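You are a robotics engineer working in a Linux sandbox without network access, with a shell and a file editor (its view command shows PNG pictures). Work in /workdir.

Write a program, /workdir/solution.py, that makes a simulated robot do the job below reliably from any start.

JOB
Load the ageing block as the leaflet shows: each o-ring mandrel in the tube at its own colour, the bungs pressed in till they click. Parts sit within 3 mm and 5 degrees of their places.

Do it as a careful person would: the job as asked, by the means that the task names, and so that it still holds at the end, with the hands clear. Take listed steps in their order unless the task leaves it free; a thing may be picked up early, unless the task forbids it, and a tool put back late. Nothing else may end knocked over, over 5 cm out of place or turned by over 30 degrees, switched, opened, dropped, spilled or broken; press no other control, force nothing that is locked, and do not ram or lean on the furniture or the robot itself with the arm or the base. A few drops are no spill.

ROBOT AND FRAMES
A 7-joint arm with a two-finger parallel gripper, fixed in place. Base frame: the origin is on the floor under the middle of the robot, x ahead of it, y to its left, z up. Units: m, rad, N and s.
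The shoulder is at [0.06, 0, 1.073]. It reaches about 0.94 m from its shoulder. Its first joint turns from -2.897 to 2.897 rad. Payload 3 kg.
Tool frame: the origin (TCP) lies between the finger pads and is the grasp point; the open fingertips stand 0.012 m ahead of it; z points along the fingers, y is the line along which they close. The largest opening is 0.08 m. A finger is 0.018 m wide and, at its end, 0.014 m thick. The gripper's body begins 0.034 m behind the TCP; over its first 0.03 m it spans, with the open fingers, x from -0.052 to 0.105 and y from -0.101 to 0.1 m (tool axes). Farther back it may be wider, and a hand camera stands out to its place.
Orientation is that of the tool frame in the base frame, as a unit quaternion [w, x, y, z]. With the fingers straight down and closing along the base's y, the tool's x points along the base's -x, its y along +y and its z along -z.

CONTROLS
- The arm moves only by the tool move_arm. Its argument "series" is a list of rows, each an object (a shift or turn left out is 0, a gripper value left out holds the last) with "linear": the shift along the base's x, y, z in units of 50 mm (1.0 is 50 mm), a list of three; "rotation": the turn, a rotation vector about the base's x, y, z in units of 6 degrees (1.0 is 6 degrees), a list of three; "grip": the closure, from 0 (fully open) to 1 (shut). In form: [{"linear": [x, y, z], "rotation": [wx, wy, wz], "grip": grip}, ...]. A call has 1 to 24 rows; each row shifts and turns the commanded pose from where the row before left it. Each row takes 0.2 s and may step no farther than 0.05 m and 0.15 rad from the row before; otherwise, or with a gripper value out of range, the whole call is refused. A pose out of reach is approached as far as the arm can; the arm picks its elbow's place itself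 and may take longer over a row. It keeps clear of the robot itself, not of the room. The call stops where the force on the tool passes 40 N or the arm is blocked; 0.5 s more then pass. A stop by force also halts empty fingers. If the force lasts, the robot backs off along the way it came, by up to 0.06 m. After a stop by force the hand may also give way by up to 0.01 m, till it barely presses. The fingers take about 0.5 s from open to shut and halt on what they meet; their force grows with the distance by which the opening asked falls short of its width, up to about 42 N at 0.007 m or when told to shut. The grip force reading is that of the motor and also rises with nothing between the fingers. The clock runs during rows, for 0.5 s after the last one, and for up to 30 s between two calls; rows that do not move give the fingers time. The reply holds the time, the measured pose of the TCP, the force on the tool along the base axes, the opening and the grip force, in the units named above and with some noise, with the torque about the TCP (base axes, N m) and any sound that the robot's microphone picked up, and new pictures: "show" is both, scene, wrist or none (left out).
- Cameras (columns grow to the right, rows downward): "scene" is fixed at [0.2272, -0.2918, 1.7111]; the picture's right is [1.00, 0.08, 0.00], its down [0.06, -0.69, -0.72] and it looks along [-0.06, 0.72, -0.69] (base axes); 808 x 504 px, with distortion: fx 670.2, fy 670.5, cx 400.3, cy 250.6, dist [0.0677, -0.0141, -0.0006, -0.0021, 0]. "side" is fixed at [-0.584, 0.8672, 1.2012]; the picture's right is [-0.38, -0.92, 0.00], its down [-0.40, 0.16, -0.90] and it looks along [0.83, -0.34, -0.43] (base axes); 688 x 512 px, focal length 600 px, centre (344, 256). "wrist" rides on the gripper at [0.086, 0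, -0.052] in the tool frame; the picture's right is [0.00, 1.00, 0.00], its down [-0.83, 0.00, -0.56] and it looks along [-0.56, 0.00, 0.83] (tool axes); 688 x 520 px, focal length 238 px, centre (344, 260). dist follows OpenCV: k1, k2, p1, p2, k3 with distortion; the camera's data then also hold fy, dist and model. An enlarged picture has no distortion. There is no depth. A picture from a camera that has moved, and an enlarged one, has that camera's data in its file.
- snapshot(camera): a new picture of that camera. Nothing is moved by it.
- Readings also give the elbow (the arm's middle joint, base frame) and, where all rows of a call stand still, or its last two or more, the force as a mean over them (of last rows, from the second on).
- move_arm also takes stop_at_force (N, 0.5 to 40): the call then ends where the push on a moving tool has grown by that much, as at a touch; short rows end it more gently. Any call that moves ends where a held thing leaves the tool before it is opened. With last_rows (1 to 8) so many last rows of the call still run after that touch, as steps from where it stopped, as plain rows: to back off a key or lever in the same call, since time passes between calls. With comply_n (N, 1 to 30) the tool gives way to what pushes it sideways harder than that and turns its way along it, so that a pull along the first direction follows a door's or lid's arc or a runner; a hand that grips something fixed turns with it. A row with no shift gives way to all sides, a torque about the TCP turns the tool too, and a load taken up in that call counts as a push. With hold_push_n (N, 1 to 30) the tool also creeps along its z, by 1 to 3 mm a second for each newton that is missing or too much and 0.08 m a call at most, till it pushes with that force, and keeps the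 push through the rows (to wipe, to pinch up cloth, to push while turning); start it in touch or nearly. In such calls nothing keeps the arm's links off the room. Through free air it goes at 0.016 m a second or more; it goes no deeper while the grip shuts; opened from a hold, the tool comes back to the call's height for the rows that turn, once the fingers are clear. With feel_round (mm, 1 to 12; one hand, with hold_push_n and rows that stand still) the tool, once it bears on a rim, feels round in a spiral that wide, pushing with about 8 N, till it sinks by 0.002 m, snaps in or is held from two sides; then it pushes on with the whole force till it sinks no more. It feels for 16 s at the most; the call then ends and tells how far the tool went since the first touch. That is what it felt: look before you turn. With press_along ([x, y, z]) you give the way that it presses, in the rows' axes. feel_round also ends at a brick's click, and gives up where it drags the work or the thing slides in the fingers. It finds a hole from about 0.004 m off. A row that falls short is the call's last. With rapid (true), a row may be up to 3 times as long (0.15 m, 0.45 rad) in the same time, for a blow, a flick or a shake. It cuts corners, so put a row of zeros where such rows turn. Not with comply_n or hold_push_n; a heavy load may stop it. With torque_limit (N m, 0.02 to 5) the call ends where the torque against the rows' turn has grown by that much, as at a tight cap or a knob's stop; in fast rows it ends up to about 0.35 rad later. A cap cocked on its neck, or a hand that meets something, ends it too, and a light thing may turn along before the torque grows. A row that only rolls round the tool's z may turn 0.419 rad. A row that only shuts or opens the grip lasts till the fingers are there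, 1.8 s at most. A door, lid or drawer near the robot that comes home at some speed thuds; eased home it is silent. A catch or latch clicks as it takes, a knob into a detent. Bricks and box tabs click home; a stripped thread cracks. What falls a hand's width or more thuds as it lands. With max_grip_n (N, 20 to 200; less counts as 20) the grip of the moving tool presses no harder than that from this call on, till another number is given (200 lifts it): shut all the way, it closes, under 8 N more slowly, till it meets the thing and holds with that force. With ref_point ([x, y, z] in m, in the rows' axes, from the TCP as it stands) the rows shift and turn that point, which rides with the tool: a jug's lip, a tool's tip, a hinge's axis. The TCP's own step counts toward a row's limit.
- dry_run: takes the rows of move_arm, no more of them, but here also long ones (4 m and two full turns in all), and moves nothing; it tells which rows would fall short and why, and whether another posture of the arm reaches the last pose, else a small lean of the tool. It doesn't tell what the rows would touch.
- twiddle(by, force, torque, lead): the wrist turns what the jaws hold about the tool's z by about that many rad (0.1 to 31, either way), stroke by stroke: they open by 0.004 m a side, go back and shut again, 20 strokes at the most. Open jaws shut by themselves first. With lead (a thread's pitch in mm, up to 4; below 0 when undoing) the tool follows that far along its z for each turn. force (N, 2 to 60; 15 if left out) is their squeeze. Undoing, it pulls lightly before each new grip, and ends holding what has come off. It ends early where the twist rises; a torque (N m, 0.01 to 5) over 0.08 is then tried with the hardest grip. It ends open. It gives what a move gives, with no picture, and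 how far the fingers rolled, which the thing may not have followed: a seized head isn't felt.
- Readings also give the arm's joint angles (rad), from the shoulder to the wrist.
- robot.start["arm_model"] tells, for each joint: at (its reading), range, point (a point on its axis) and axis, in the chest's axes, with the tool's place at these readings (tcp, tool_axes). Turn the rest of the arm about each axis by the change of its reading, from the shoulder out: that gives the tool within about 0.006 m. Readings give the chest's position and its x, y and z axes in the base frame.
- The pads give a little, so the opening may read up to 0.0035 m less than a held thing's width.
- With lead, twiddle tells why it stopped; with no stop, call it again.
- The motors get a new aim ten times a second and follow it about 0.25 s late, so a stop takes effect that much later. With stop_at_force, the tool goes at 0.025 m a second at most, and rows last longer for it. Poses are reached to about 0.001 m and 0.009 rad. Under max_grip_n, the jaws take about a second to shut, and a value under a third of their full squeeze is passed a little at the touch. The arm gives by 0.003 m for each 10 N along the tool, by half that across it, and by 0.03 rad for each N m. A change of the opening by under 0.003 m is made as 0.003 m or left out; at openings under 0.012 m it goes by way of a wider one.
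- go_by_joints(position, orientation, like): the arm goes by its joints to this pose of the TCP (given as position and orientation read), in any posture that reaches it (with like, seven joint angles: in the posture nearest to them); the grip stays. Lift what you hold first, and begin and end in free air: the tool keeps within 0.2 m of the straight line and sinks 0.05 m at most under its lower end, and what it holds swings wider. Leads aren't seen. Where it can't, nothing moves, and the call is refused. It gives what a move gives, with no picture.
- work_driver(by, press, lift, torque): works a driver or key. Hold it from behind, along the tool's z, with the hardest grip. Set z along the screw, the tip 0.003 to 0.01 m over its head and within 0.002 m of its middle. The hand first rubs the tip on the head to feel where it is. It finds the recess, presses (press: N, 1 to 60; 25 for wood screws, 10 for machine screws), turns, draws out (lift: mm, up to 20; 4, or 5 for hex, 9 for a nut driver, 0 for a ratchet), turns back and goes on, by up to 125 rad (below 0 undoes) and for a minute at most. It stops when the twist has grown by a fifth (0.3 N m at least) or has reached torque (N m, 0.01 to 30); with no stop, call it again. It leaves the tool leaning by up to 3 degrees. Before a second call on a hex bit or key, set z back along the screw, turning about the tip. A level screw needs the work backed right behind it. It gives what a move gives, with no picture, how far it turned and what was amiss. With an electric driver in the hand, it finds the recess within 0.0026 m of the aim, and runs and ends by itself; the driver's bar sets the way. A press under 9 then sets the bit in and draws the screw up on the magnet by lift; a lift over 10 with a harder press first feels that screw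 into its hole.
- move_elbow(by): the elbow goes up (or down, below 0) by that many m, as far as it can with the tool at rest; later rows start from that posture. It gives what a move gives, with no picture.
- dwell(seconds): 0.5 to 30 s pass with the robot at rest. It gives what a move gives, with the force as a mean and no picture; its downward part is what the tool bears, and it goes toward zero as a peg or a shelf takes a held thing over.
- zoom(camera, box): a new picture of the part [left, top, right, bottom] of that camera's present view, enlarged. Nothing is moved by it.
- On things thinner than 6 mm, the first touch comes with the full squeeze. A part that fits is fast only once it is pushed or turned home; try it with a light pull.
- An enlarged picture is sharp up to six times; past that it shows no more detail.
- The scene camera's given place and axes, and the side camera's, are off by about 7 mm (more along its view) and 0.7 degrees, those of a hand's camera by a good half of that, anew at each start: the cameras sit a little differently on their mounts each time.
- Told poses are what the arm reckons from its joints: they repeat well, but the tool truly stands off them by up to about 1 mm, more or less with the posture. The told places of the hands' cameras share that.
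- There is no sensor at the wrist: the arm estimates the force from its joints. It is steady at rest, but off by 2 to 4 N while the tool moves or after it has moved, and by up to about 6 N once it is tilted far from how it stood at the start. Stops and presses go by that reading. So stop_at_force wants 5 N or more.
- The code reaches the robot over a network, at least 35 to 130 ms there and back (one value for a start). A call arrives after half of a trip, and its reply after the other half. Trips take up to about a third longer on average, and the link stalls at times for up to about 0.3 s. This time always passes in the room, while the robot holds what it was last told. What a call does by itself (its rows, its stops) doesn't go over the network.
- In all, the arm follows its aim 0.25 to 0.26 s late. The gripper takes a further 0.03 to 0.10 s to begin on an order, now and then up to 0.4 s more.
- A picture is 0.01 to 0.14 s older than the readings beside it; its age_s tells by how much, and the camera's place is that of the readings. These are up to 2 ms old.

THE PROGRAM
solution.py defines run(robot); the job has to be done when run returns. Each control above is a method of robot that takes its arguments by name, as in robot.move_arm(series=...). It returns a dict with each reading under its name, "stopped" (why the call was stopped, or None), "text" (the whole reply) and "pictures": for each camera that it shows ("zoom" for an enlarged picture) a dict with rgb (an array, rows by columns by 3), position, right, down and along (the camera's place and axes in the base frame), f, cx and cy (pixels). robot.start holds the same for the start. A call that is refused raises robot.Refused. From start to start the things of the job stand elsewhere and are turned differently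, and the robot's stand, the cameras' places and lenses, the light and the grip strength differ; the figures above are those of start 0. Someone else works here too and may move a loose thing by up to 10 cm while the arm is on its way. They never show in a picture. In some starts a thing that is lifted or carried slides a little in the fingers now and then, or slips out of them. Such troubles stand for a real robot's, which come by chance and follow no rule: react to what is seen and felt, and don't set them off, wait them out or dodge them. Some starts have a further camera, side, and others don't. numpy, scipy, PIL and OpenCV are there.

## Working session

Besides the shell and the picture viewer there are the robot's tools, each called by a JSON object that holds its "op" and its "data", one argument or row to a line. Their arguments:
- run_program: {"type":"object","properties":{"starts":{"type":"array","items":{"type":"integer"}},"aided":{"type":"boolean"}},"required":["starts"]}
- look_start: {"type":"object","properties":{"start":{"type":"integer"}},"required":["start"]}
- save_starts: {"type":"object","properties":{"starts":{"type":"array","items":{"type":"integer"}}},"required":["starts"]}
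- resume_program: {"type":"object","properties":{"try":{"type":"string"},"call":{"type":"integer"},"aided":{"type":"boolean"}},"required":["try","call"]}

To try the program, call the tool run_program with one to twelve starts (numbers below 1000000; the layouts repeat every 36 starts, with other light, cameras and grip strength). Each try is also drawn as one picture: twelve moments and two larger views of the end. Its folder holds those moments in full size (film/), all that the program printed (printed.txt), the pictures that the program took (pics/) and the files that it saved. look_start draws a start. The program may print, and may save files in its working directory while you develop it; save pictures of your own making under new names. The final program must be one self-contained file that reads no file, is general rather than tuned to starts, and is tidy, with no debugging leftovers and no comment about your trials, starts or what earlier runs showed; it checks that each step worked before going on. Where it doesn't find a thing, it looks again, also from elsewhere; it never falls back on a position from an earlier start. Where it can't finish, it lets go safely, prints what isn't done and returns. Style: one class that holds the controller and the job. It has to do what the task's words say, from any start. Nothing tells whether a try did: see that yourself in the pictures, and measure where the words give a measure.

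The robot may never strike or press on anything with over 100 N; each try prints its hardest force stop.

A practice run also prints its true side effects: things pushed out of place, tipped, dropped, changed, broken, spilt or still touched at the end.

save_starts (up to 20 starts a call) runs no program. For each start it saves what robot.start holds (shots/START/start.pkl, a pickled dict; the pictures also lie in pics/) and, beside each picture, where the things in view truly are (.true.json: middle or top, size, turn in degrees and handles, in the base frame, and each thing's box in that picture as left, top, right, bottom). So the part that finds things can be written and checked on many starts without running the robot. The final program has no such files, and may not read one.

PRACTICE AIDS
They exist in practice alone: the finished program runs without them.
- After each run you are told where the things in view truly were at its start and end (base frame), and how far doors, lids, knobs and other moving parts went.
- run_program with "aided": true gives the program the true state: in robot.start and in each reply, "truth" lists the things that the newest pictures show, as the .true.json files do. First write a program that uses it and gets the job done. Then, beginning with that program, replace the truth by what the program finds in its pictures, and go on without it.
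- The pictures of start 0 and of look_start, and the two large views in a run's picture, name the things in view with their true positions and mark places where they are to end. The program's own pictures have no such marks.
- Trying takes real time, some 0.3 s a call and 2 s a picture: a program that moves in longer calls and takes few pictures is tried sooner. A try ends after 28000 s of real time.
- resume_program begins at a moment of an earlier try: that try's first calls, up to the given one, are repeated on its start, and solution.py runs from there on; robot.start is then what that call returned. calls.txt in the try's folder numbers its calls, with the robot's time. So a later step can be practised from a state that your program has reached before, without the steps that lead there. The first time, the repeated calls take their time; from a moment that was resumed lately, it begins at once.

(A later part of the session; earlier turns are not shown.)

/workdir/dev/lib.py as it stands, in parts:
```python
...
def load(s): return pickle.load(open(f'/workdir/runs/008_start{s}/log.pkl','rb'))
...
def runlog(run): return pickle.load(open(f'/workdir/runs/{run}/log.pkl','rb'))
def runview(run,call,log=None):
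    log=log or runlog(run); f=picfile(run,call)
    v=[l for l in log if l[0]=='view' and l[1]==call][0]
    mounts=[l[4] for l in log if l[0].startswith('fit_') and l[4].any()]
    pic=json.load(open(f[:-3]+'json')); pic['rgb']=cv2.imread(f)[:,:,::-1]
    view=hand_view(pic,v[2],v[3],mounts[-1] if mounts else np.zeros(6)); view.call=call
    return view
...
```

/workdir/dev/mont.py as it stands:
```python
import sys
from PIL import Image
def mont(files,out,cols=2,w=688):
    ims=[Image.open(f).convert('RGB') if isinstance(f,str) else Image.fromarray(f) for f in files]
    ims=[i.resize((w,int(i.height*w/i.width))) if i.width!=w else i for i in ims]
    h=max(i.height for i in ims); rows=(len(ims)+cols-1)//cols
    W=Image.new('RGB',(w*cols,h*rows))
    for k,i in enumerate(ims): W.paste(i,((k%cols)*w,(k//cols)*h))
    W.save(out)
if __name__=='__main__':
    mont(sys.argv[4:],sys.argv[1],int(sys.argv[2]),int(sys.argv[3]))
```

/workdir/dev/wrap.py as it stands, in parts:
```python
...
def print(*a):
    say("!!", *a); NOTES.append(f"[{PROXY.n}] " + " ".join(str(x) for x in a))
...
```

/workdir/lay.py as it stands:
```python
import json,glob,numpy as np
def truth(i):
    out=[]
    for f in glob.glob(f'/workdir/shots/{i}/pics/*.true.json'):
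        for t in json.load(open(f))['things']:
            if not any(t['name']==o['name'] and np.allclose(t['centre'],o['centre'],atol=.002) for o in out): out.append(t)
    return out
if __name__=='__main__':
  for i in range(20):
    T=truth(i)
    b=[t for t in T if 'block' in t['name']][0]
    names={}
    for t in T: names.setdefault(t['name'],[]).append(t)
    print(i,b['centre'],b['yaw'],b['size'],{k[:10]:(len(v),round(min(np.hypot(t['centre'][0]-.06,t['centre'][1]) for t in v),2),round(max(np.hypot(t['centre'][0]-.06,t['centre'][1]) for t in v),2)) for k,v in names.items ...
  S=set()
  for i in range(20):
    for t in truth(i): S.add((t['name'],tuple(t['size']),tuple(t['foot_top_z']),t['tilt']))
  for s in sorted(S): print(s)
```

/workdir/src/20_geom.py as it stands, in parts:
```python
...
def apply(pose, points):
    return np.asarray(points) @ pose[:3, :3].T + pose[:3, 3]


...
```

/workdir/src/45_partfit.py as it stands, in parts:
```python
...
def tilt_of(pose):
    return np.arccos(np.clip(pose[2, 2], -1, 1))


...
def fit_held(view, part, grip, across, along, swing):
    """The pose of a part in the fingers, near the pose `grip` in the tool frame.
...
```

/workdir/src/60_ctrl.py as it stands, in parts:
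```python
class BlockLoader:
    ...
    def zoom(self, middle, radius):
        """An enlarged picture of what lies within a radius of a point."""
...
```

```bash
cd /workdir; cat > dev/t54.py <<'E'
from lib import *
from collections import Counter
n=Counter()
for d in sorted(glob.glob('/workdir/runs/04[0137]_start*')+glob.glob('/workdir/runs/03[89]_start*')):
    run=os.path.basename(d)
    try: log=runlog(run)
    except Exception: continue
    H=[l for l in log if l[0]=='fit_held']
    for i in range(0,len(H)-2,3):
        t=H[i:i+3]; kind=t[0][6][0].kind; grip=t[0][6][1]
        sc=[t[0][-1],t[1][-1]-SURE[kind].slid,t[2][-1]-SURE[kind].slid-.03]
        k=int(np.argmax(sc)); n[kind]+=1
        G=np.linalg.inv(t[k][2])@t[k][-2]; D=np.linalg.inv(grip)@G
        hold=KINDS[kind].hold
        sw=np.degrees(np.arctan2(D[0,2],D[2,2]))
        if k or abs(sw)>1.5: print(run[4:],t[0][1],kind,k,[round(x[-1],2) for x in t],'hold shift',((apply(D,UP*hold)-UP*hold)*1e3).round(1),'foot',(D[:3,3]*1e3).round(1),'swing',round(sw,1))
print(n)
E
cd dev; python3 t54.py
```

```text
start25 136 mandrel 0 [np.float64(0.72), np.float64(0.74), np.float64(0.74)] hold shift [ 2.4  0.3 -0.2] foot [ 0.5  0.3 -0.1] swing 1.8
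start25 180 mandrel 0 [np.float64(0.69), np.float64(0.69), np.float64(0.71)] hold shift [ 0.6 -0.1 -0.1] foot [-1.3 -0.1 -0.1] swing 1.8
start25 199 mandrel 0 [np.float64(0.62), np.float64(0.67), np.float64(0.67)] hold shift [ 2.3  0.2 -0.1] foot [ 0.4  0.2 -0.1] swing 1.8
start25 346 pipe 0 [np.float64(0.73), np.float64(0.73), np.float64(0.74)] hold shift [ 0.3  0.3 -0. ] foot [-1.3  0.3 -0. ] swing 1.8
start25 367 pipe 0 [np.float64(0.52), np.float64(0.62), np.float64(0.62)] hold shift [ 1.   0.2 -0. ] foot [-0.7  0.2 -0. ] swing 1.9
start25 369 pipe 0 [np.float64(0.72), np.float64(0.71), np.float64(0.71)] hold shift [-0.4  0.3  0. ] foot [1.3 0.3 0. ] swing -1.9
start25 387 pipe 0 [np.float64(0.71), np.float64(0.72), np.float64(0.74)] hold shift [-0.4  0.3 -0. ] foot [-2.1  0.3 -0. ] swing 1.8
start25 389 pipe 0 [np.float64(0.75), np.float64(0.73), np.float64(0.73)] hold shift [0.5 0.2 0. ] foot [2.2 0.2 0. ] swing -1.9
start25 411 pipe 0 [np.float64(0.79), np.float64(0.68), np.float64(0.67)] hold shift [ 0.3  0.6 -0. ] foot [-1.3  0.6 -0. ] swing 1.8
start27 148 mandrel 0 [np.float64(0.66), np.float64(0.72), np.float64(0.72)] hold shift [ 0.9  0.1 -0.2] foot [-1.   0.2 -0.1] swing 1.8
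start27 150 mandrel 0 [np.float64(0.73), np.float64(0.68), np.float64(0.71)] hold shift [-0.8 -0.   0.1] foot [ 1.1 -0.   0.1] swing -1.8
start27 172 mandrel 0 [np.float64(0.68), np.float64(0.69), np.float64(0.73)] hold shift [ 1.4  0.  -0.1] foot [-0.6  0.1 -0.1] swing 1.8
start27 174 mandrel 0 [np.float64(0.73), np.float64(0.72), np.float64(0.72)] hold shift [-1.  -0.1  0.1] foot [ 0.9 -0.1  0.1] swing -1.8
start27 372 pipe 0 [np.float64(0.77), np.float64(0.77), np.float64(0.77)] hold shift [ 0.6 -0.1 -0. ] foot [-1.  -0.1 -0. ] swing 1.8
start27 396 pipe 0 [np.float64(0.74), np.float64(0.74), np.float64(0.74)] hold shift [-0.4 -0.1 -0. ] foot [-2.  -0.1 -0. ] swing 1.8
start27 417 pipe 0 [np.float64(0.76), np.float64(0.77), np.float64(0.77)] hold shift [ 0.4  0.  -0. ] foot [-1.2  0.  -0. ] swing 1.8
start27 419 pipe 0 [np.float64(0.73), np.float64(0.74), np.float64(0.74)] hold shift [ 0.4 -0.1  0. ] foot [ 2.  -0.1  0.1] swing -1.8
start89 170 mandrel 0 [np.float64(0.65), np.float64(0.71), np.float64(0.7)] hold shift [ 1.1  0.1 -0.2] foot [-0.8  0.1 -0.1] swing 1.8
start89 172 mandrel 0 [np.float64(0.69), np.float64(0.68), np.float64(0.69)] hold shift [-1.4 -0.1  0.1] foot [ 0.6 -0.1  0.1] swing -1.8
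start144 172 mandrel 0 [np.float64(0.67), np.float64(0.72), np.float64(0.73)] hold shift [ 1.2 -0.1 -0.1] foot [-0.7 -0.  -0.1] swing 1.8
start144 194 mandrel 1 [np.float64(0.67), np.float64(0.74), np.float64(0.74)] hold shift [ 1.1 -0.  -0.8] foot [ 0.4 -0.1 -0.8] swing 0.6
start144 244 mandrel 0 [np.float64(0.61), np.float64(0.63), np.float64(0.63)] hold shift [ 1.2 -0.1 -0.1] foot [-0.7 -0.  -0.1] swing 1.8
start144 390 pipe 0 [np.float64(0.75), np.float64(0.75), np.float64(0.75)] hold shift [ 0.4 -0.2 -0. ] foot [-1.3 -0.2 -0. ] swing 1.8
start144 431 pipe 0 [np.float64(0.75), np.float64(0.74), np.float64(0.74)] hold shift [ 0.4 -0.3 -0. ] foot [-1.3 -0.3 -0. ] swing 1.8
start144 452 pipe 0 [np.float64(0.71), np.float64(0.71), np.float64(0.72)] hold shift [-0.1 -0.2 -0. ] foot [-1.8 -0.2 -0. ] swing 1.8
start144 454 pipe 0 [np.float64(0.69), np.float64(0.7), np.float64(0.7)] hold shift [ 0.1 -0.1  0. ] foot [ 1.8 -0.2  0. ] swing -1.9
start145 140 mandrel 0 [np.float64(0.63), np.float64(0.63), np.float64(0.63)] hold shift [ 0.8  0.1 -0.1] foot [-1.1  0.1 -0.1] swing 1.8
start145 162 mandrel 0 [np.float64(0.67), np.float64(0.69), np.float64(0.69)] hold shift [ 1.5 -0.1 -0.2] foot [-0.4 -0.1 -0.1] swing 1.8
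start145 164 mandrel 0 [np.float64(0.7), np.float64(0.71), np.float64(0.71)] hold shift [-1.   0.1  0.1] foot [1.  0.1 0.1] swing -1.8
start145 184 mandrel 0 [np.float64(0.64), np.float64(0.64), np.float64(0.65)] hold shift [ 0.9 -0.1 -0.2] foot [-1.  -0.1 -0.1] swing 1.8
start145 207 mandrel 0 [np.float64(0.62), np.float64(0.63), np.float64(0.65)] hold shift [ 1.1 -0.2 -0.2] foot [-0.9 -0.2 -0.1] swing 1.8
start145 209 mandrel 0 [np.float64(0.62), np.float64(0.62), np.float64(0.63)] hold shift [-0.9 -0.2  0.1] foot [ 1.  -0.2  0.1] swing -1.8
start145 344 pipe 0 [np.float64(0.74), np.float64(0.72), np.float64(0.72)] hold shift [ 0.  -0.1 -0. ] foot [-1.7 -0.1 -0. ] swing 1.8
start145 365 pipe 0 [np.float64(0.74), np.float64(0.75), np.float64(0.75)] hold shift [-0.5 -0.4 -0. ] foot [-2.2 -0.4 -0. ] swing 1.9
start145 386 pipe 0 [np.float64(0.68), np.float64(0.69), np.float64(0.69)] hold shift [ 1.8 -0.2 -0. ] foot [ 0.1 -0.1 -0. ] swing 1.9
start145 407 pipe 0 [np.float64(0.71), np.float64(0.73), np.float64(0.73)] hold shift [ 0.5 -0.2 -0. ] foot [-1.1 -0.2 -0. ] swing 1.8
start164 150 mandrel 0 [np.float64(0.68), np.float64(0.67), np.float64(0.68)] hold shift [ 0.8  0.  -0.2] foot [-1.2 -0.  -0.1] swing 1.8
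start164 173 mandrel 0 [np.float64(0.66), np.float64(0.7), np.float64(0.7)] hold shift [ 1.2  0.2 -0.1] foot [-0.7  0.2 -0.1] swing 1.8
start164 175 mandrel 0 [np.float64(0.71), np.float64(0.71), np.float64(0.71)] hold shift [-0.8  0.1  0.1] foot [1.1 0.2 0.1] swing -1.8
start164 334 pipe 0 [np.float64(0.74), np.float64(0.76), np.float64(0.76)] hold shift [ 0.2  0.2 -0. ] foot [-1.5  0.2 -0. ] swing 1.8
start164 380 pipe 0 [np.float64(0.79), np.float64(0.77), np.float64(0.77)] hold shift [ 1.   0.2 -0. ] foot [-0.7  0.1 -0. ] swing 1.8
start165 804 mandrel 0 [np.float64(0.66), np.float64(0.71), np.float64(0.71)] hold shift [-2.3  0.1  0.1] foot [-0.4  0.1  0.1] swing -1.8
start165 806 mandrel 0 [np.float64(0.71), np.float64(0.71), np.float64(0.71)] hold shift [ 0.9 -0.  -0.2] foot [-1.  -0.  -0.1] swing 1.8
start165 848 mandrel 0 [np.float64(0.72), np.float64(0.74), np.float64(0.74)] hold shift [ 0.8 -0.  -0.2] foot [-1.1 -0.  -0.1] swing 1.8
start165 993 pipe 0 [np.float64(0.74), np.float64(0.76), np.float64(0.75)] hold shift [-0.1  0.1 -0. ] foot [-1.8  0.1 -0. ] swing 1.9
start165 995 pipe 0 [np.float64(0.72), np.float64(0.72), np.float64(0.72)] hold shift [-0.3 -0.   0. ] foot [ 1.4 -0.   0. ] swing -1.9
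start166 173 mandrel 0 [np.float64(0.68), np.float64(0.7), np.float64(0.72)] hold shift [ 1.4  0.2 -0.1] foot [-0.5  0.2 -0.1] swing 1.8
start166 175 mandrel 0 [np.float64(0.75), np.float64(0.74), np.float64(0.74)] hold shift [-0.9  0.1  0.1] foot [1.  0.1 0.1] swing -1.8
start166 194 mandrel 0 [np.float64(0.65), np.float64(0.67), np.float64(0.67)] hold shift [ 1.3  0.1 -0.1] foot [-0.7  0.1 -0.1] swing 1.8
start166 330 pipe 0 [np.float64(0.76), np.float64(0.74), np.float64(0.74)] hold shift [ 1.8  0.4 -0. ] foot [ 0.1  0.3 -0. ] swing 1.8
start166 370 pipe 0 [np.float64(0.75), np.float64(0.73), np.float64(0.73)] hold shift [-0.8  0.3 -0. ] foot [-2.4  0.3 -0. ] swing 1.8
start167 126 mandrel 0 [np.float64(0.71), np.float64(0.71), np.float64(0.72)] hold shift [ 0.7  0.1 -0.2] foot [-1.2  0.1 -0.1] swing 1.8
start167 148 mandrel 0 [np.float64(0.69), np.float64(0.66), np.float64(0.67)] hold shift [ 1.2 -0.2 -0.1] foot [-0.7 -0.2 -0.1] swing 1.8
start167 171 mandrel 1 [np.float64(0.65), np.float64(0.72), np.float64(0.72)] hold shift [ 1.9 -0.1 -1.9] foot [ 1.1 -0.1 -1.9] swing 0.7
start167 193 mandrel 0 [np.float64(0.62), np.float64(0.64), np.float64(0.65)] hold shift [ 0.8  0.1 -0.1] foot [-1.2  0.1 -0.1] swing 1.8
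start167 413 pipe 0 [np.float64(0.75), np.float64(0.75), np.float64(0.75)] hold shift [ 0.7  0.1 -0. ] foot [-1.   0.1 -0. ] swing 1.8
start167 415 pipe 0 [np.float64(0.72), np.float64(0.7), np.float64(0.7)] hold shift [-0.2 -0.   0. ] foot [ 1.5 -0.   0. ] swing -1.9
start168 131 mandrel 1 [np.float64(0.64), np.float64(0.7), np.float64(0.7)] hold shift [ 1.5 -0.1 -1. ] foot [ 0.5 -0.1 -0.9] swing 0.9
start168 153 mandrel 0 [np.float64(0.63), np.float64(0.62), np.float64(0.63)] hold shift [ 1.1  0.1 -0.2] foot [-0.8  0.1 -0.1] swing 1.8
start168 191 mandrel 1 [np.float64(0.62), np.float64(0.71), np.float64(0.71)] hold shift [ 0.3 -0.4 -0.9] foot [-0.1 -0.3 -0.9] swing 0.3
start168 339 pipe 0 [np.float64(0.69), np.float64(0.69), np.float64(0.7)] hold shift [-0.9 -0.4 -0. ] foot [-2.6 -0.4 -0. ] swing 1.8
start168 341 pipe 0 [np.float64(0.73), np.float64(0.7), np.float64(0.7)] hold shift [0.7 0.  0. ] foot [ 2.4 -0.   0. ] swing -1.9
start168 382 pipe 0 [np.float64(0.7), np.float64(0.66), np.float64(0.68)] hold shift [ 1.3 -0.5 -0. ] foot [-0.3 -0.4 -0. ] swing 1.8
start168 404 pipe 0 [np.float64(0.77), np.float64(0.75), np.float64(0.76)] hold shift [ 1.3 -0.3 -0. ] foot [-0.4 -0.3 -0. ] swing 1.8
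start168 406 pipe 0 [np.float64(0.72), np.float64(0.7), np.float64(0.7)] hold shift [-0.4 -0.   0. ] foot [ 1.2 -0.   0.1] swing -1.9
start169 149 mandrel 0 [np.float64(0.69), np.float64(0.7), np.float64(0.7)] hold shift [ 1.1 -0.1 -0.1] foot [-0.8 -0.2 -0.1] swing 1.8
start169 190 mandrel 0 [np.float64(0.64), np.float64(0.68), np.float64(0.68)] hold shift [ 1.   0.1 -0.2] foot [-0.9  0.1 -0.1] swing 1.8
start169 192 mandrel 0 [np.float64(0.69), np.float64(0.68), np.float64(0.68)] hold shift [-1.   0.   0.1] foot [0.9 0.1 0.2] swing -1.8
start169 370 pipe 0 [np.float64(0.76), np.float64(0.78), np.float64(0.77)] hold shift [ 0.8  0.2 -0. ] foot [-0.9  0.2 -0. ] swing 1.8
start169 395 pipe 0 [np.float64(0.78), np.float64(0.79), np.float64(0.79)] hold shift [ 0.7  0.  -0. ] foot [-0.9  0.  -0. ] swing 1.8
start171 149 mandrel 0 [np.float64(0.66), np.float64(0.7), np.float64(0.7)] hold shift [ 1.2 -0.1 -0.2] foot [-0.7 -0.  -0.1] swing 1.8
start171 151 mandrel 0 [np.float64(0.7), np.float64(0.69), np.float64(0.69)] hold shift [-0.7 -0.   0.1] foot [1.2 0.  0.2] swing -1.8
start171 336 pipe 0 [np.float64(0.71), np.float64(0.76), np.float64(0.76)] hold shift [ 2.5 -0.3 -0. ] foot [ 0.8 -0.3 -0. ] swing 1.9
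start171 338 pipe 0 [np.float64(0.72), np.float64(0.73), np.float64(0.73)] hold shift [ 0.4 -0.1 -0. ] foot [-1.3 -0.1 -0. ] swing 1.8
start171 357 pipe 0 [np.float64(0.73), np.float64(0.75), np.float64(0.77)] hold shift [ 0.1 -0.5 -0. ] foot [-1.6 -0.5 -0. ] swing 1.8
start171 359 pipe 0 [np.float64(0.75), np.float64(0.73), np.float64(0.72)] hold shift [-0.2  0.2  0. ] foot [1.5 0.2 0.1] swing -1.8
start171 380 pipe 0 [np.float64(0.72), np.float64(0.69), np.float64(0.71)] hold shift [ 0.3 -0.3 -0. ] foot [-1.4 -0.3 -0. ] swing 1.8
start171 382 pipe 0 [np.float64(0.7), np.float64(0.7), np.float64(0.7)] hold shift [ 0.5 -0.1  0. ] foot [ 2.2 -0.1  0. ] swing -1.9
start172 125 mandrel 1 [np.float64(0.67), np.float64(0.75), np.float64(0.75)] hold shift [ 0.1 -0.1 -0.1] foot [ 0.6 -0.2 -0.1] swing -0.4
start172 166 mandrel 0 [np.float64(0.66), np.float64(0.72), np.float64(0.72)] hold shift [-2.3 -0.   0.1] foot [-0.4 -0.   0.1] swing -1.8
start172 168 mandrel 1 [np.float64(0.68), np.float64(0.74), np.float64(0.74)] hold shift [ 3.3  0.  -2.1] foot [ 0.2  0.1 -2. ] swing 2.9
start172 358 pipe 0 [np.float64(0.77), np.float64(0.75), np.float64(0.75)] hold shift [ 0.8 -0.1 -0. ] foot [-0.9 -0.1 -0. ] swing 1.8
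start172 435 pipe 0 [np.float64(0.73), np.float64(0.73), np.float64(0.73)] hold shift [-0.7 -0.  -0. ] foot [-2.4  0.  -0. ] swing 1.8
start172 437 pipe 0 [np.float64(0.74), np.float64(0.74), np.float64(0.73)] hold shift [ 0.  -0.1  0. ] foot [ 1.7 -0.1  0. ] swing -1.9
start173 165 mandrel 0 [np.float64(0.63), np.float64(0.67), np.float64(0.68)] hold shift [ 0.9  0.1 -0.2] foot [-1.   0.1 -0.1] swing 1.8
start173 167 mandrel 0 [np.float64(0.71), np.float64(0.69), np.float64(0.7)] hold shift [-0.7  0.1  0.1] foot [1.2 0.  0.1] swing -1.8
start173 390 pipe 0 [np.float64(0.75), np.float64(0.65), np.float64(0.67)] hold shift [ 0.3  0.3 -0. ] foot [-1.4  0.3 -0. ] swing 1.8
start173 410 pipe 0 [np.float64(0.68), np.float64(0.77), np.float64(0.78)] hold shift [-0.3  0.2  0. ] foot [1.3 0.2 0.1] swing -1.8
start173 412 pipe 0 [np.float64(0.76), np.float64(0.77), np.float64(0.77)] hold shift [ 0.2  0.1 -0. ] foot [-1.5  0.1 -0. ] swing 1.8
start146 266 mandrel 1 [np.float64(0.61), np.float64(0.69), np.float64(0.69)] hold shift [-0.1  0.3 -1.2] foot [ 0.1  0.3 -1.2] swing -0.2
start146 427 pipe 0 [np.float64(0.74), np.float64(0.69), np.float64(0.69)] hold shift [-1.3  0.3 -0. ] foot [-3.   0.3 -0. ] swing 1.8
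start146 474 pipe 0 [np.float64(0.72), np.float64(0.64), np.float64(0.64)] hold shift [-0.8  0.4 -0. ] foot [-2.5  0.3 -0. ] swing 1.8
start146 498 pipe 0 [np.float64(0.75), np.float64(0.81), np.float64(0.81)] hold shift [ 0.1  0.  -0. ] foot [-1.5 -0.  -0. ] swing 1.8
start147 130 mandrel 0 [np.float64(0.69), np.float64(0.73), np.float64(0.73)] hold shift [ 0.9 -0.1 -0.2] foot [-1.1 -0.1 -0.1] swing 1.8
start147 151 mandrel 1 [np.float64(0.68), np.float64(0.75), np.float64(0.75)] hold shift [ 0.1  0.2 -0.1] foot [-0.2  0.1 -0.1] swing 0.2
start147 364 pipe 0 [np.float64(0.69), np.float64(0.72), np.float64(0.74)] hold shift [ 0.3  0.1 -0. ] foot [-1.3  0.1 -0. ] swing 1.8
start147 384 pipe 0 [np.float64(0.79), np.float64(0.79), np.float64(0.79)] hold shift [ 0.  -0.4 -0. ] foot [-1.6 -0.3 -0. ] swing 1.8
start147 386 pipe 0 [np.float64(0.73), np.float64(0.74), np.float64(0.75)] hold shift [-0.2  0.1  0. ] foot [1.5 0.1 0.1] swing -1.8
start147 409 pipe 0 [np.float64(0.7), np.float64(0.71), np.float64(0.72)] hold shift [-0.4 -0.3 -0. ] foot [-2.1 -0.4 -0. ] swing 1.9
start147 411 pipe 0 [np.float64(0.7), np.float64(0.72), np.float64(0.73)] hold shift [-0.4  0.   0. ] foot [1.2 0.  0. ] swing -1.9
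start147 429 pipe 0 [np.float64(0.72), np.float64(0.69), np.float64(0.7)] hold shift [-0.4 -0.4 -0. ] foot [-2.1 -0.4 -0. ] swing 1.8
start147 431 pipe 0 [np.float64(0.74), np.float64(0.73), np.float64(0.74)] hold shift [-0. -0.  0.] foot [ 1.7 -0.   0. ] swing -1.9
start148 174 mandrel 1 [np.float64(0.56), np.float64(0.72), np.float64(0.7)] hold shift [ 0.1 -0.1 -4.1] foot [ 0.7 -0.1 -4.1] swing -0.6
start148 312 bung 1 [np.float64(0.34), np.float64(0.67), np.float64(0.68)] hold shift [-1.3  0.  -4.4] foot [-1.3  0.  -4.4] swing 0.3
start148 339 bung 1 [np.float64(0.35), np.float64(0.74), np.float64(0.74)] hold shift [-1.5 -0.1 -2.2] foot [-1.3 -0.1 -2.2] swing -0.4
start149 184 mandrel 0 [np.float64(0.63), np.float64(0.65), np.float64(0.65)] hold shift [ 1.7 -0.  -0.1] foot [-0.2  0.  -0.1] swing 1.8
start149 439 pipe 0 [np.float64(0.71), np.float64(0.71), np.float64(0.72)] hold shift [-1.1  0.1  0. ] foot [0.5 0.  0. ] swing -1.9
start149 441 pipe 0 [np.float64(0.74), np.float64(0.72), np.float64(0.73)] hold shift [ 0.2  0.1 -0. ] foot [-1.5  0.1 -0. ] swing 1.8
start151 128 mandrel 1 [np.float64(0.6), np.float64(0.68), np.float64(0.68)] hold shift [ 1.2 -0.3 -1. ] foot [ 0.  -0.3 -1. ] swing 1.1
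start151 148 mandrel 0 [np.float64(0.71), np.float64(0.73), np.float64(0.73)] hold shift [-1.5  0.   0.1] foot [0.4 0.1 0.2] swing -1.8
start151 345 pipe 1 [np.float64(0.57), np.float64(0.73), np.float64(0.72)] hold shift [ 0.4 -0.1  2.1] foot [-0.8 -0.1  2.1] swing 1.3
< truncated lines 112-156 >
... 0.5 -0.1 -0.1] foot [-1.4 -0.1 -0.1] swing 1.8
start170 129 mandrel 0 [np.float64(0.68), np.float64(0.69), np.float64(0.69)] hold shift [-1.  -0.1  0.1] foot [ 1.  -0.   0.1] swing -1.8
start170 149 mandrel 0 [np.float64(0.65), np.float64(0.67), np.float64(0.68)] hold shift [-0.5 -0.2  0.1] foot [ 1.5 -0.1  0.1] swing -1.8
start170 151 mandrel 0 [np.float64(0.72), np.float64(0.72), np.float64(0.72)] hold shift [ 0.8 -0.1 -0.2] foot [-1.2  0.  -0.1] swing 1.8
start170 170 mandrel 0 [np.float64(0.65), np.float64(0.66), np.float64(0.66)] hold shift [ 1.1 -0.1 -0.1] foot [-0.9 -0.  -0.1] swing 1.8
start170 192 mandrel 0 [np.float64(0.58), np.float64(0.61), np.float64(0.62)] hold shift [ 1.  -0.2 -0.1] foot [-1.  -0.2 -0.1] swing 1.8
start170 194 mandrel 0 [np.float64(0.65), np.float64(0.64), np.float64(0.65)] hold shift [-0.9 -0.1  0.1] foot [ 1.1 -0.   0.1] swing -1.8
start170 331 pipe 0 [np.float64(0.69), np.float64(0.73), np.float64(0.74)] hold shift [ 0.5 -0.5 -0. ] foot [-1.1 -0.5 -0. ] swing 1.8
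start170 333 pipe 0 [np.float64(0.76), np.float64(0.72), np.float64(0.73)] hold shift [0.1 0.1 0. ] foot [1.7 0.1 0. ] swing -1.8
start157 149 mandrel 0 [np.float64(0.68), np.float64(0.72), np.float64(0.72)] hold shift [ 1.2 -0.1 -0.2] foot [-0.7 -0.1 -0.1] swing 1.8
start157 151 mandrel 0 [np.float64(0.73), np.float64(0.67), np.float64(0.68)] hold shift [-1.  -0.2  0.1] foot [ 0.9 -0.2  0.1] swing -1.8
start157 171 mandrel 0 [np.float64(0.66), np.float64(0.72), np.float64(0.72)] hold shift [ 1.  -0.1 -0.2] foot [-1.  -0.1 -0.1] swing 1.8
start157 190 mandrel 0 [np.float64(0.58), np.float64(0.6), np.float64(0.61)] hold shift [ 1.1 -0.  -0.1] foot [-0.8 -0.  -0.1] swing 1.8
start157 329 pipe 0 [np.float64(0.7), np.float64(0.77), np.float64(0.77)] hold shift [-0.6 -0.1 -0. ] foot [-2.3 -0.1 -0. ] swing 1.8
start157 331 pipe 0 [np.float64(0.69), np.float64(0.69), np.float64(0.72)] hold shift [ 0.8 -0.   0. ] foot [ 2.5 -0.   0. ] swing -1.9
start157 370 pipe 0 [np.float64(0.77), np.float64(0.77), np.float64(0.78)] hold shift [-0.2 -0.1 -0. ] foot [-1.9 -0.1 -0. ] swing 1.8
start157 393 pipe 0 [np.float64(0.7), np.float64(0.74), np.float64(0.75)] hold shift [-0.3  0.  -0. ] foot [-1.9  0.  -0. ] swing 1.8
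start158 144 mandrel 0 [np.float64(0.61), np.float64(0.67), np.float64(0.62)] hold shift [ 1.2 -0.1 -0.2] foot [-0.7 -0.1 -0.1] swing 1.8
start158 164 mandrel 0 [np.float64(0.64), np.float64(0.65), np.float64(0.66)] hold shift [ 1.2 -0.2 -0.2] foot [-0.7 -0.2 -0.1] swing 1.8
start158 166 mandrel 0 [np.float64(0.69), np.float64(0.66), np.float64(0.68)] hold shift [-1.2 -0.   0.1] foot [0.7 0.  0.1] swing -1.8
start158 184 mandrel 1 [np.float64(0.61), np.float64(0.67), np.float64(0.67)] hold shift [-0.2 -0.6 -0.8] foot [-0.4 -0.6 -0.8] swing 0.1
start158 354 pipe 0 [np.float64(0.79), np.float64(0.7), np.float64(0.71)] hold shift [ 0.3 -0.6 -0. ] foot [-1.4 -0.6 -0. ] swing 1.8
start158 401 pipe 0 [np.float64(0.73), np.float64(0.71), np.float64(0.72)] hold shift [ 0.7 -0.5 -0. ] foot [-1.  -0.4 -0. ] swing 1.8
start158 422 pipe 0 [np.float64(0.75), np.float64(0.73), np.float64(0.73)] hold shift [ 0.9 -0.5 -0. ] foot [-0.8 -0.4 -0. ] swing 1.9
start159 147 mandrel 0 [np.float64(0.66), np.float64(0.7), np.float64(0.71)] hold shift [-1.5  0.   0.1] foot [0.4 0.  0.2] swing -1.8
start159 149 mandrel 0 [np.float64(0.75), np.float64(0.76), np.float64(0.76)] hold shift [ 0.8  0.  -0.2] foot [-1.1  0.1 -0.1] swing 1.8
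start159 334 pipe 0 [np.float64(0.81), np.float64(0.82), np.float64(0.82)] hold shift [ 1.5 -0.2 -0. ] foot [-0.2 -0.2 -0. ] swing 1.8
start159 376 pipe 0 [np.float64(0.74), np.float64(0.74), np.float64(0.74)] hold shift [-0.4 -0.1 -0. ] foot [-2.  -0.1 -0. ] swing 1.8
start159 397 pipe 0 [np.float64(0.72), np.float64(0.73), np.float64(0.73)] hold shift [-0.4 -0.1 -0. ] foot [-2.  -0.1 -0. ] swing 1.8
start160 152 mandrel 0 [np.float64(0.67), np.float64(0.71), np.float64(0.72)] hold shift [ 0.9 -0.1 -0.2] foot [-1.  -0.1 -0.1] swing 1.8
start160 154 mandrel 0 [np.float64(0.73), np.float64(0.74), np.float64(0.74)] hold shift [-1.1 -0.   0.1] foot [0.8 0.  0.2] swing -1.8
start160 214 mandrel 0 [np.float64(0.65), np.float64(0.67), np.float64(0.69)] hold shift [ 1.1 -0.2 -0.2] foot [-0.9 -0.2 -0.1] swing 1.8
start160 216 mandrel 0 [np.float64(0.67), np.float64(0.67), np.float64(0.67)] hold shift [-0.6  0.   0.1] foot [1.3 0.1 0.2] swing -1.8
start160 410 pipe 0 [np.float64(0.74), np.float64(0.75), np.float64(0.76)] hold shift [ 0.  -0.2 -0. ] foot [-1.6 -0.2 -0. ] swing 1.8
start160 412 pipe 0 [np.float64(0.75), np.float64(0.75), np.float64(0.75)] hold shift [ 0.3 -0.   0. ] foot [ 2.  -0.   0.1] swing -1.9
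start161 123 mandrel 0 [np.float64(0.69), np.float64(0.75), np.float64(0.75)] hold shift [ 0.9 -0.2 -0.2] foot [-1.  -0.2 -0.1] swing 1.8
start161 125 mandrel 0 [np.float64(0.71), np.float64(0.72), np.float64(0.71)] hold shift [-1.  -0.   0.1] foot [1.  0.  0.2] swing -1.8
start161 188 mandrel 0 [np.float64(0.55), np.float64(0.58), np.float64(0.53)] hold shift [ 0.9 -0.1 -0.2] foot [-1.  -0.  -0.1] swing 1.8
start161 353 pipe 0 [np.float64(0.74), np.float64(0.76), np.float64(0.76)] hold shift [ 0.3 -0.3 -0. ] foot [-1.4 -0.3 -0. ] swing 1.8
start161 374 pipe 0 [np.float64(0.79), np.float64(0.76), np.float64(0.76)] hold shift [ 1.1 -0.2 -0. ] foot [-0.5 -0.2 -0. ] swing 1.8
start162 268 mandrel 1 [np.float64(0.56), np.float64(0.72), np.float64(0.72)] hold shift [ 1.6  0.  -3.5] foot [-0.4  0.1 -3.5] swing 1.9
start162 292 mandrel 1 [np.float64(0.64), np.float64(0.71), np.float64(0.72)] hold shift [-1.2 -0.2  0.9] foot [-0.  -0.2  0.9] swing -1.1
start162 310 mandrel 0 [np.float64(0.64), np.float64(0.66), np.float64(0.69)] hold shift [ 0.8  0.  -0.1] foot [-1.1  0.  -0.1] swing 1.8
start162 312 mandrel 0 [np.float64(0.74), np.float64(0.73), np.float64(0.73)] hold shift [-0.8 -0.1  0.1] foot [ 1.1 -0.   0.1] swing -1.8
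start162 428 pipe 0 [np.float64(0.71), np.float64(0.71), np.float64(0.71)] hold shift [ 0.  -0.1 -0. ] foot [-1.7 -0.  -0. ] swing 1.8
start162 522 pipe 0 [np.float64(0.75), np.float64(0.79), np.float64(0.8)] hold shift [ 0.4 -0.  -0. ] foot [-1.2  0.  -0. ] swing 1.8
start162 524 pipe 0 [np.float64(0.73), np.float64(0.73), np.float64(0.75)] hold shift [0.4 0.  0. ] foot [2.1 0.1 0. ] swing -1.9
start163 131 mandrel 0 [np.float64(0.67), np.float64(0.69), np.float64(0.69)] hold shift [ 1.   0.  -0.1] foot [-1.   0.1 -0.1] swing 1.8
start163 151 mandrel 0 [np.float64(0.68), np.float64(0.71), np.float64(0.71)] hold shift [-0.7  0.3  0.1] foot [1.3 0.3 0.1] swing -1.8
start163 153 mandrel 0 [np.float64(0.71), np.float64(0.72), np.float64(0.72)] hold shift [ 1.   0.1 -0.2] foot [-0.9  0.2 -0.1] swing 1.8
start163 176 mandrel 0 [np.float64(0.67), np.float64(0.7), np.float64(0.7)] hold shift [ 0.9  0.1 -0.2] foot [-1.1  0.2 -0.1] swing 1.8
start163 197 mandrel 0 [np.float64(0.58), np.float64(0.62), np.float64(0.62)] hold shift [ 1.   0.1 -0.1] foot [-0.9  0.1 -0.1] swing 1.8
start163 370 pipe 0 [np.float64(0.73), np.float64(0.74), np.float64(0.74)] hold shift [-1.  -0.1 -0. ] foot [-2.7 -0.1 -0. ] swing 1.9
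start163 392 pipe 0 [np.float64(0.79), np.float64(0.79), np.float64(0.8)] hold shift [ 0.5 -0.1 -0. ] foot [-1.1 -0.1 -0. ] swing 1.8
start163 415 pipe 0 [np.float64(0.69), np.float64(0.7), np.float64(0.7)] hold shift [-0.5 -0.  -0. ] foot [-2.1 -0.  -0. ] swing 1.8
start163 436 pipe 0 [np.float64(0.72), np.float64(0.74), np.float64(0.74)] hold shift [ 0.2  0.1 -0. ] foot [-1.4  0.1 -0. ] swing 1.8
start180 125 mandrel 0 [np.float64(0.72), np.float64(0.74), np.float64(0.74)] hold shift [ 1.1 -0.  -0.1] foot [-0.9 -0.  -0.1] swing 1.8
start180 127 mandrel 0 [np.float64(0.67), np.float64(0.72), np.float64(0.72)] hold shift [-0.6  0.2  0.1] foot [1.3 0.3 0.1] swing -1.8
start180 168 mandrel 0 [np.float64(0.68), np.float64(0.71), np.float64(0.71)] hold shift [ 1.1 -0.1 -0.1] foot [-0.8 -0.1 -0.1] swing 1.8
start180 170 mandrel 1 [np.float64(0.66), np.float64(0.73), np.float64(0.73)] hold shift [ 0.5 -0.1 -0.9] foot [ 1.2 -0.1 -0.9] swing -0.6
start180 340 pipe 0 [np.float64(0.79), np.float64(0.79), np.float64(0.79)] hold shift [ 1.4 -0.  -0. ] foot [-0.3 -0.  -0. ] swing 1.8
start180 398 pipe 0 [np.float64(0.75), np.float64(0.8), np.float64(0.8)] hold shift [-0.1 -0.  -0. ] foot [-1.8 -0.1 -0. ] swing 1.8
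start180 420 pipe 0 [np.float64(0.7), np.float64(0.76), np.float64(0.78)] hold shift [ 0.3 -0.1 -0. ] foot [-1.4 -0.2 -0. ] swing 1.8
start180 422 pipe 0 [np.float64(0.79), np.float64(0.79), np.float64(0.8)] hold shift [ 0.7 -0.1  0. ] foot [ 2.4 -0.1  0.1] swing -1.9
start181 317 bung 1 [np.float64(0.37), np.float64(0.71), np.float64(0.71)] hold shift [ 1.8 -0.  -2.3] foot [ 1.1  0.  -2.2] swing 1.8
start182 127 mandrel 0 [np.float64(0.67), np.float64(0.67), np.float64(0.68)] hold shift [ 1.  -0.  -0.1] foot [-0.9 -0.  -0.1] swing 1.8
start182 187 mandrel 0 [np.float64(0.57), np.float64(0.59), np.float64(0.6)] hold shift [ 1.   0.  -0.1] foot [-0.9  0.  -0.1] swing 1.8
start182 359 pipe 0 [np.float64(0.7), np.float64(0.7), np.float64(0.71)] hold shift [-0.8  0.1 -0. ] foot [-2.4  0.1 -0. ] swing 1.8
start182 382 pipe 0 [np.float64(0.71), np.float64(0.72), np.float64(0.73)] hold shift [ 0.4 -0.1 -0. ] foot [-1.3 -0.1 -0. ] swing 1.9
start182 423 pipe 0 [np.float64(0.67), np.float64(0.67), np.float64(0.68)] hold shift [-0.4  0.1 -0. ] foot [-2.   0.1 -0. ] swing 1.8
start183 119 mandrel 0 [np.float64(0.73), np.float64(0.75), np.float64(0.75)] hold shift [-1.9  0.2  0.1] foot [0.  0.2 0.2] swing -1.8
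start183 181 mandrel 2 [np.float64(0.43), np.float64(0.48), np.float64(0.7)] hold shift [-0.6  0.5 -7.3] foot [ 0.6  0.5 -7.3] swing -1.1
start183 183 mandrel 1 [np.float64(0.56), np.float64(0.67), np.float64(0.67)] hold shift [ 1.7 -0.  -1.9] foot [ 0.1 -0.  -1.8] swing 1.5
start183 343 pipe 0 [np.float64(0.73), np.float64(0.63), np.float64(0.64)] hold shift [ 0.2  0.4 -0. ] foot [-1.4  0.4 -0. ] swing 1.8
start183 345 pipe 0 [np.float64(0.76), np.float64(0.68), np.float64(0.7)] hold shift [-0.3 -0.   0. ] foot [ 1.4 -0.1  0.1] swing -1.8
start183 364 pipe 0 [np.float64(0.76), np.float64(0.78), np.float64(0.78)] hold shift [ 0.2  0.3 -0. ] foot [-1.5  0.3 -0. ] swing 1.9
start183 387 pipe 0 [np.float64(0.76), np.float64(0.68), np.float64(0.69)] hold shift [ 0.3  0.5 -0. ] foot [-1.4  0.5 -0. ] swing 1.8
start184 125 mandrel 0 [np.float64(0.64), np.float64(0.7), np.float64(0.7)] hold shift [ 0.6 -0.1 -0.1] foot [-1.4 -0.1 -0.1] swing 1.8
start184 147 mandrel 0 [np.float64(0.66), np.float64(0.7), np.float64(0.7)] hold shift [ 0.5  0.1 -0.1] foot [-1.4  0.1 -0.1] swing 1.8
start184 149 mandrel 0 [np.float64(0.74), np.float64(0.71), np.float64(0.72)] hold shift [-0.5  0.1  0.1] foot [1.4 0.1 0.1] swing -1.8
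start184 382 pipe 0 [np.float64(0.68), np.float64(0.67), np.float64(0.67)] hold shift [ 2.3 -0.  -0. ] foot [ 0.6 -0.1 -0. ] swing 1.9
start184 384 pipe 0 [np.float64(0.7), np.float64(0.71), np.float64(0.71)] hold shift [ 0.4  0.  -0. ] foot [-1.2  0.1 -0. ] swing 1.8
start184 404 pipe 1 [np.float64(0.57), np.float64(0.7), np.float64(0.7)] hold shift [-0.6 -0.   1. ] foot [-3.9 -0.   1.1] swing 3.7
start186 127 mandrel 0 [np.float64(0.59), np.float64(0.61), np.float64(0.62)] hold shift [ 1.1 -0.  -0.1] foot [-0.8 -0.  -0.1] swing 1.8
start186 171 mandrel 1 [np.float64(0.67), np.float64(0.73), np.float64(0.74)] hold shift [ 0.9 -0.3 -1. ] foot [ 0.2 -0.3 -1. ] swing 0.6
start186 193 mandrel 0 [np.float64(0.59), np.float64(0.63), np.float64(0.63)] hold shift [ 1.  -0.  -0.1] foot [-0.9 -0.  -0.1] swing 1.8
start186 385 pipe 0 [np.float64(0.71), np.float64(0.7), np.float64(0.71)] hold shift [ 1.2 -0.4 -0. ] foot [-0.5 -0.4 -0. ] swing 1.8
start186 387 pipe 0 [np.float64(0.72), np.float64(0.72), np.float64(0.76)] hold shift [ 0.2 -0.1  0. ] foot [ 1.9 -0.1  0. ] swing -1.8
start30 161 mandrel 1 [np.float64(0.59), np.float64(0.67), np.float64(0.68)] hold shift [ 1.4 -0.2 -0.9] foot [ 0.7 -0.2 -0.9] swing 0.7
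start30 163 mandrel 1 [np.float64(0.61), np.float64(0.68), np.float64(0.69)] hold shift [-1.2 -0.1  1. ] foot [-0.2 -0.   1. ] swing -1.0
start30 183 mandrel 0 [np.float64(0.64), np.float64(0.64), np.float64(0.64)] hold shift [ 1.1 -0.1 -0.1] foot [-0.8 -0.  -0.1] swing 1.8
start30 207 mandrel 0 [np.float64(0.61), np.float64(0.64), np.float64(0.64)] hold shift [ 1.1 -0.1 -0.1] foot [-0.8 -0.1 -0.1] swing 1.8
start30 209 mandrel 0 [np.float64(0.69), np.float64(0.68), np.float64(0.69)] hold shift [-0.9  0.   0.1] foot [1.  0.1 0.1] swing -1.8
start30 685 pipe 0 [np.float64(0.72), np.float64(0.66), np.float64(0.64)] hold shift [ 0.1 -0.5  0. ] foot [ 1.8 -0.5  0. ] swing -1.8
start30 687 pipe 0 [np.float64(0.77), np.float64(0.78), np.float64(0.78)] hold shift [-0.2 -0.  -0. ] foot [-1.9 -0.  -0. ] swing 1.9
start30 705 pipe 0 [np.float64(0.65), np.float64(0.66), np.float64(0.68)] hold shift [-0.7 -0.4 -0. ] foot [-2.4 -0.3 -0. ] swing 1.8
start30 707 pipe 0 [np.float64(0.71), np.float64(0.71), np.float64(0.7)] hold shift [ 0.5 -0.   0. ] foot [ 2.1 -0.   0. ] swing -1.9
start31 126 mandrel 0 [np.float64(0.66), np.float64(0.67), np.float64(0.67)] hold shift [ 1.   0.3 -0.2] foot [-0.9  0.2 -0.1] swing 1.8
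start31 146 mandrel 0 [np.float64(0.64), np.float64(0.7), np.float64(0.7)] hold shift [ 0.5  0.3 -0.1] foot [-1.4  0.3 -0.1] swing 1.8
start31 148 mandrel 0 [np.float64(0.73), np.float64(0.72), np.float64(0.73)] hold shift [-0.6  0.   0.1] foot [ 1.3 -0.   0.1] swing -1.8
start31 166 mandrel 1 [np.float64(0.53), np.float64(0.75), np.float64(0.75)] hold shift [ 1.6  0.5 -3.9] foot [ 0.7  0.5 -3.9] swing 0.8
start31 190 mandrel 0 [np.float64(0.48), np.float64(0.52), np.float64(0.52)] hold shift [-0.9  0.   0.1] foot [1.  0.  0.2] swing -1.8
start31 192 mandrel 0 [np.float64(0.54), np.float64(0.51), np.float64(0.52)] hold shift [ 1.1 -0.1 -0.2] foot [-0.8 -0.1 -0.1] swing 1.8
start31 337 pipe 0 [np.float64(0.67), np.float64(0.65), np.float64(0.64)] hold shift [-0.9  0.4 -0. ] foot [-2.6  0.4 -0. ] swing 1.8
start31 339 pipe 0 [np.float64(0.74), np.float64(0.75), np.float64(0.75)] hold shift [0.7 0.  0. ] foot [ 2.3 -0.   0.1] swing -1.8
start31 357 pipe 0 [np.float64(0.68), np.float64(0.75), np.float64(0.75)] hold shift [ 0.1  0.5 -0. ] foot [-1.5  0.4 -0. ] swing 1.8
start31 359 pipe 0 [np.float64(0.71), np.float64(0.76), np.float64(0.73)] hold shift [ 0.4 -0.2  0. ] foot [ 2.1 -0.2  0. ] swing -1.9
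start31 381 pipe 0 [np.float64(0.7), np.float64(0.76), np.float64(0.76)] hold shift [ 0.3  0.1 -0. ] foot [-1.3  0.1 -0. ] swing 1.8
start31 400 pipe 0 [np.float64(0.71), np.float64(0.74), np.float64(0.74)] hold shift [ 0.6  0.4 -0. ] foot [-1.1  0.4 -0. ] swing 1.8
start31 402 pipe 0 [np.float64(0.75), np.float64(0.76), np.float64(0.77)] hold shift [-1.   0.1  0. ] foot [0.6 0.1 0. ] swing -1.9
Counter({'mandrel': 326, 'bung': 325, 'tube': 324, 'pipe': 318})
```

```bash
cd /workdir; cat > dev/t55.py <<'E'
from lib import *
rows=[]
runs=sorted(glob.glob('/workdir/runs/04[137]_start*'))[int(sys.argv[1])::2]
for d in runs:
    run=os.path.basename(d)
    try: log=runlog(run)
    except Exception: continue
    H=[l for l in log if l[0]=='fit_held']
    last=None
    for i in range(0,len(H)-2,3):
        t=H[i]; part,grip=t[6][0],t[6][1]
        first=last is None or not np.allclose(last.pose,part.pose); last=part
        if not first or tilt_of(part.pose)>.1: continue
        view=runview(run,t[1],log)
        r=[]
        for a in ((3*MM,.4*MM,0),(3*MM,14*MM,0),(4*MM,4*MM,8*DEG),(14*MM,14*MM,28*DEG)):
            pose,s=fit_held(view,part,grip,*a); D=np.linalg.inv(grip)@np.linalg.inv(view.tool)@pose
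            r+=[s,D[0,3]*1e3,D[2,3]*1e3,np.degrees(np.arctan2(D[0,2],D[2,2]))]
        rows.append((run,t[1],part.kind,r))
pickle.dump(rows,open(f'/tmp/held{sys.argv[1]}.pkl','wb'))
E
cat > dev/t56.py <<'E'
from lib import *
np.set_printoptions(precision=2,suppress=True)
rows=pickle.load(open('/tmp/held0.pkl','rb'))+pickle.load(open('/tmp/held1.pkl','rb'))
for kind in KINDS:
    R=np.array([r[3] for r in rows if r[2]==kind]); q=[0,5,50,95,100]
    print(kind,len(R),'sup',np.percentile(R[:,0],q),'x',np.percentile(R[:,1],q),'\n   gain along',np.percentile(R[:,4]-R[:,0],q),'gain swing',np.percentile(np.maximum(R[:,8],R[:,12])-np.maximum(R[:,0],R[:,4]),q))
    for r in rows:
        v=np.array(r[3])
        if r[2]==kind and max(v[4],v[8],v[12])-v[0]>SURE[kind].slid+.02: print('     ',r[0][4:],r[1],v[:2],v[4:7],v[8:12])
E
cd dev; (timeout 560 python3 t55.py 0 & timeout 560 python3 t55.py 1; wait); python3 t56.py
```

```text
tube 107 sup [0.38 0.41 0.49 0.56 0.58] x [-1.35 -0.32  0.16  0.96  1.98] 
   gain along [-0.03 -0.01  0.    0.03  0.08] gain swing [-0.02 -0.01  0.    0.02  0.04]
mandrel 106 sup [0.42 0.57 0.67 0.74 0.75] x [-3.46 -0.96  0.13  1.04  2.41] 
   gain along [-0.02 -0.01  0.    0.07  0.27] gain swing [-0.07 -0.03  0.    0.01  0.03]
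      start148 174 [ 0.53 -3.05] [ 0.7   1.11 -4.91] [ 0.72  0.73 -4.1  -0.56]
      start183 119 [ 0.66 -0.95] [ 0.75  0.26 -1.45] [ 0.75  0.24 -1.2  -0.32]
      start183 181 [0.42 2.06] [ 0.69  0.64 -8.21] [ 0.48 -1.39 -3.65 -4.71]
      start31 166 [ 0.53 -2.24] [ 0.74  0.52 -3.12] [ 0.75  0.69 -3.91  0.84]
      start162 268 [ 0.56 -3.46] [ 0.71 -0.42 -2.66] [ 0.72 -0.43 -3.5   1.86]
bung 105 sup [0.34 0.57 0.69 0.76 0.78] x [-4.26 -0.95 -0.01  1.13  2.39] 
   gain along [-0.03 -0.01  0.01  0.1   0.38] gain swing [-0.09 -0.03  0.    0.02  0.18]
      start148 312 [ 0.34 -4.26] [ 0.68  0.44 -5.68] [ 0.67 -1.35 -4.44  0.25]
      start148 339 [ 0.35 -3.26] [ 0.74 -1.49 -2.16] [ 0.74 -1.34 -2.21 -0.36]
      start181 317 [ 0.37 -2.86] [ 0.53  1.35 -1.77] [ 0.71  1.06 -2.24  1.83]
pipe 104 sup [0.49 0.67 0.74 0.79 0.81] x [-1.96 -1.14 -0.05  1.33  3.22] 
   gain along [-0.04 -0.03 -0.    0.06  0.22] gain swing [-0.15 -0.06 -0.    0.03  0.06]
      start151 345 [0.49 3.22] [ 0.71 -1.22  2.9 ] [ 0.73 -0.76  2.1   1.33]
      start184 404 [ 0.54 -0.98] [ 0.7  -2.1   0.88] [ 0.7  -3.9   1.08  3.65]
```

```bash
cd /workdir; cat > solution.py <<'E'
import numpy as np
def run(robot):
    def show(tag, s):
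        r = robot.zoom(camera="wrist", box=[264, 230, 424, 410])
        print(tag, s["position"], s["force"], s["grip_width"], [(t["name"][-4:], t["centre"], t["tilt"]) for t in r.get("truth", []) if t["centre"][0] < .53 and t["centre"][2] > .775 and t["centre"][1] > .3])
    show("start", robot.start)
    for i in range(3):
        show("up", robot.move_arm(series=[{"linear": [0, 0, .06]}] * 2 + [{}]))
E
```

```text
(no output)
```

{"op": "resume_program", "data": {
  "try": "045_start31",
  "call": 314,
  "aided": true
}}

```text
start 31: the program ran to its end; ended at 463 s after 7 calls; force stops 0; side effects: ab bung2 is still touched; picture: runs/053_start31/film.png
truly, at the start (base frame, m): ageing block middle [0.571, 0.291, 0.757], turned 126.0 degrees; ageing tube middle [0.38, 0.498, 0.772], turned 58.0 degrees; ageing tube middle [0.358, 0.413, 0.772], turned -14.0 degrees; ageing tube middle [0.526, 0.573, 0.776], turned 30.0 degrees; ageing tube middle [0.558, 0.517, 0.776], turned 30.0 degrees; o-ring mandrel middle [0.562, 0.073, 0.762], turned -142.0 degrees; o-ring mandrel middle [0.458, -0.014, 0.762], turned 10.0 degrees; o-ring mandrel middle [0.468, 0.032, 0.762], turned -101.0 degrees; o-ring mandrel middle [0.399, -0.05, 0.762], turned 101.0 degrees; vent pipe middle [0.462, 0.143, 0.766], turned -1.0 degrees; vent pipe middle [0.461, 0.097, 0.766], turned -1.0 degrees; vent pipe middle [0.508, 0.141, 0.766], turned -1.0 degrees; vent pipe middle [0.507, 0.095, 0.766], turned -1.0 degrees; bored bung middle [0.415, 0.384, 0.742], turned -16.0 degrees; bored bung middle [0.389, 0.289, 0.742], turned -146.0 degrees; bored bung middle [0.4, 0.189, 0.742], turned -179.0 degrees
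truly, at the end (base frame, m): ageing block middle [0.571, 0.291, 0.757], turned 126.0 degrees; ageing tube middle [0.613, 0.216, 0.787], turned 62.0 degrees; ageing tube middle [0.58, 0.263, 0.787], turned -25.0 degrees; ageing tube middle [0.547, 0.309, 0.787], turned 114.0 degrees; ageing tube middle [0.513, 0.355, 0.787], turned 138.0 degrees; o-ring mandrel middle [0.614, 0.217, 0.781], turned -125.0 degrees; o-ring mandrel middle [0.58, 0.263, 0.781], turned 11.0 degrees; o-ring mandrel middle [0.547, 0.308, 0.781], turned 65.0 degrees; o-ring mandrel middle [0.513, 0.355, 0.781], turned -130.0 degrees; vent pipe middle [0.462, 0.143, 0.766], turned -1.0 degrees; vent pipe middle [0.461, 0.097, 0.766], turned -1.0 degrees; vent pipe middle [0.508, 0.141, 0.766], turned -1.0 degrees; vent pipe middle [0.507, 0.095, 0.766], turned -1.0 degrees; bored bung middle [0.547, 0.309, 0.83], turned 114.0 degrees; bored bung middle [0.58, 0.263, 0.83], turned -115.0 degrees; bored bung middle [0.514, 0.355, 0.857], turned -40.0 degrees
start [0.5169, 0.354, 0.8475] [3.2, -1.7, 4.4] 0.0307 [('tube', [0.513, 0.355, 0.788], 2), ('drel', [0.513, 0.356, 0.781], 2), ('bung', [0.515, 0.355, 0.841], 15)]
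up [0.5156, 0.354, 0.8519] [0.6, -0.8, -0.4] 0.0307 [('tube', [0.513, 0.355, 0.787], 0), ('drel', [0.513, 0.355, 0.781], 0), ('bung', [0.513, 0.355, 0.845], 16)]
up [0.516, 0.3542, 0.8584] [1.3, -0.9, -0.1] 0.0307 [('tube', [0.513, 0.355, 0.787], 0), ('drel', [0.513, 0.355, 0.781], 0), ('bung', [0.514, 0.355, 0.852], 16)]
up [0.5158, 0.3543, 0.8642] [-0.4, -0.7, -0.5] 0.0307 [('tube', [0.513, 0.355, 0.787], 0), ('drel', [0.513, 0.355, 0.781], 0), ('bung', [0.514, 0.355, 0.858], 16)]
```

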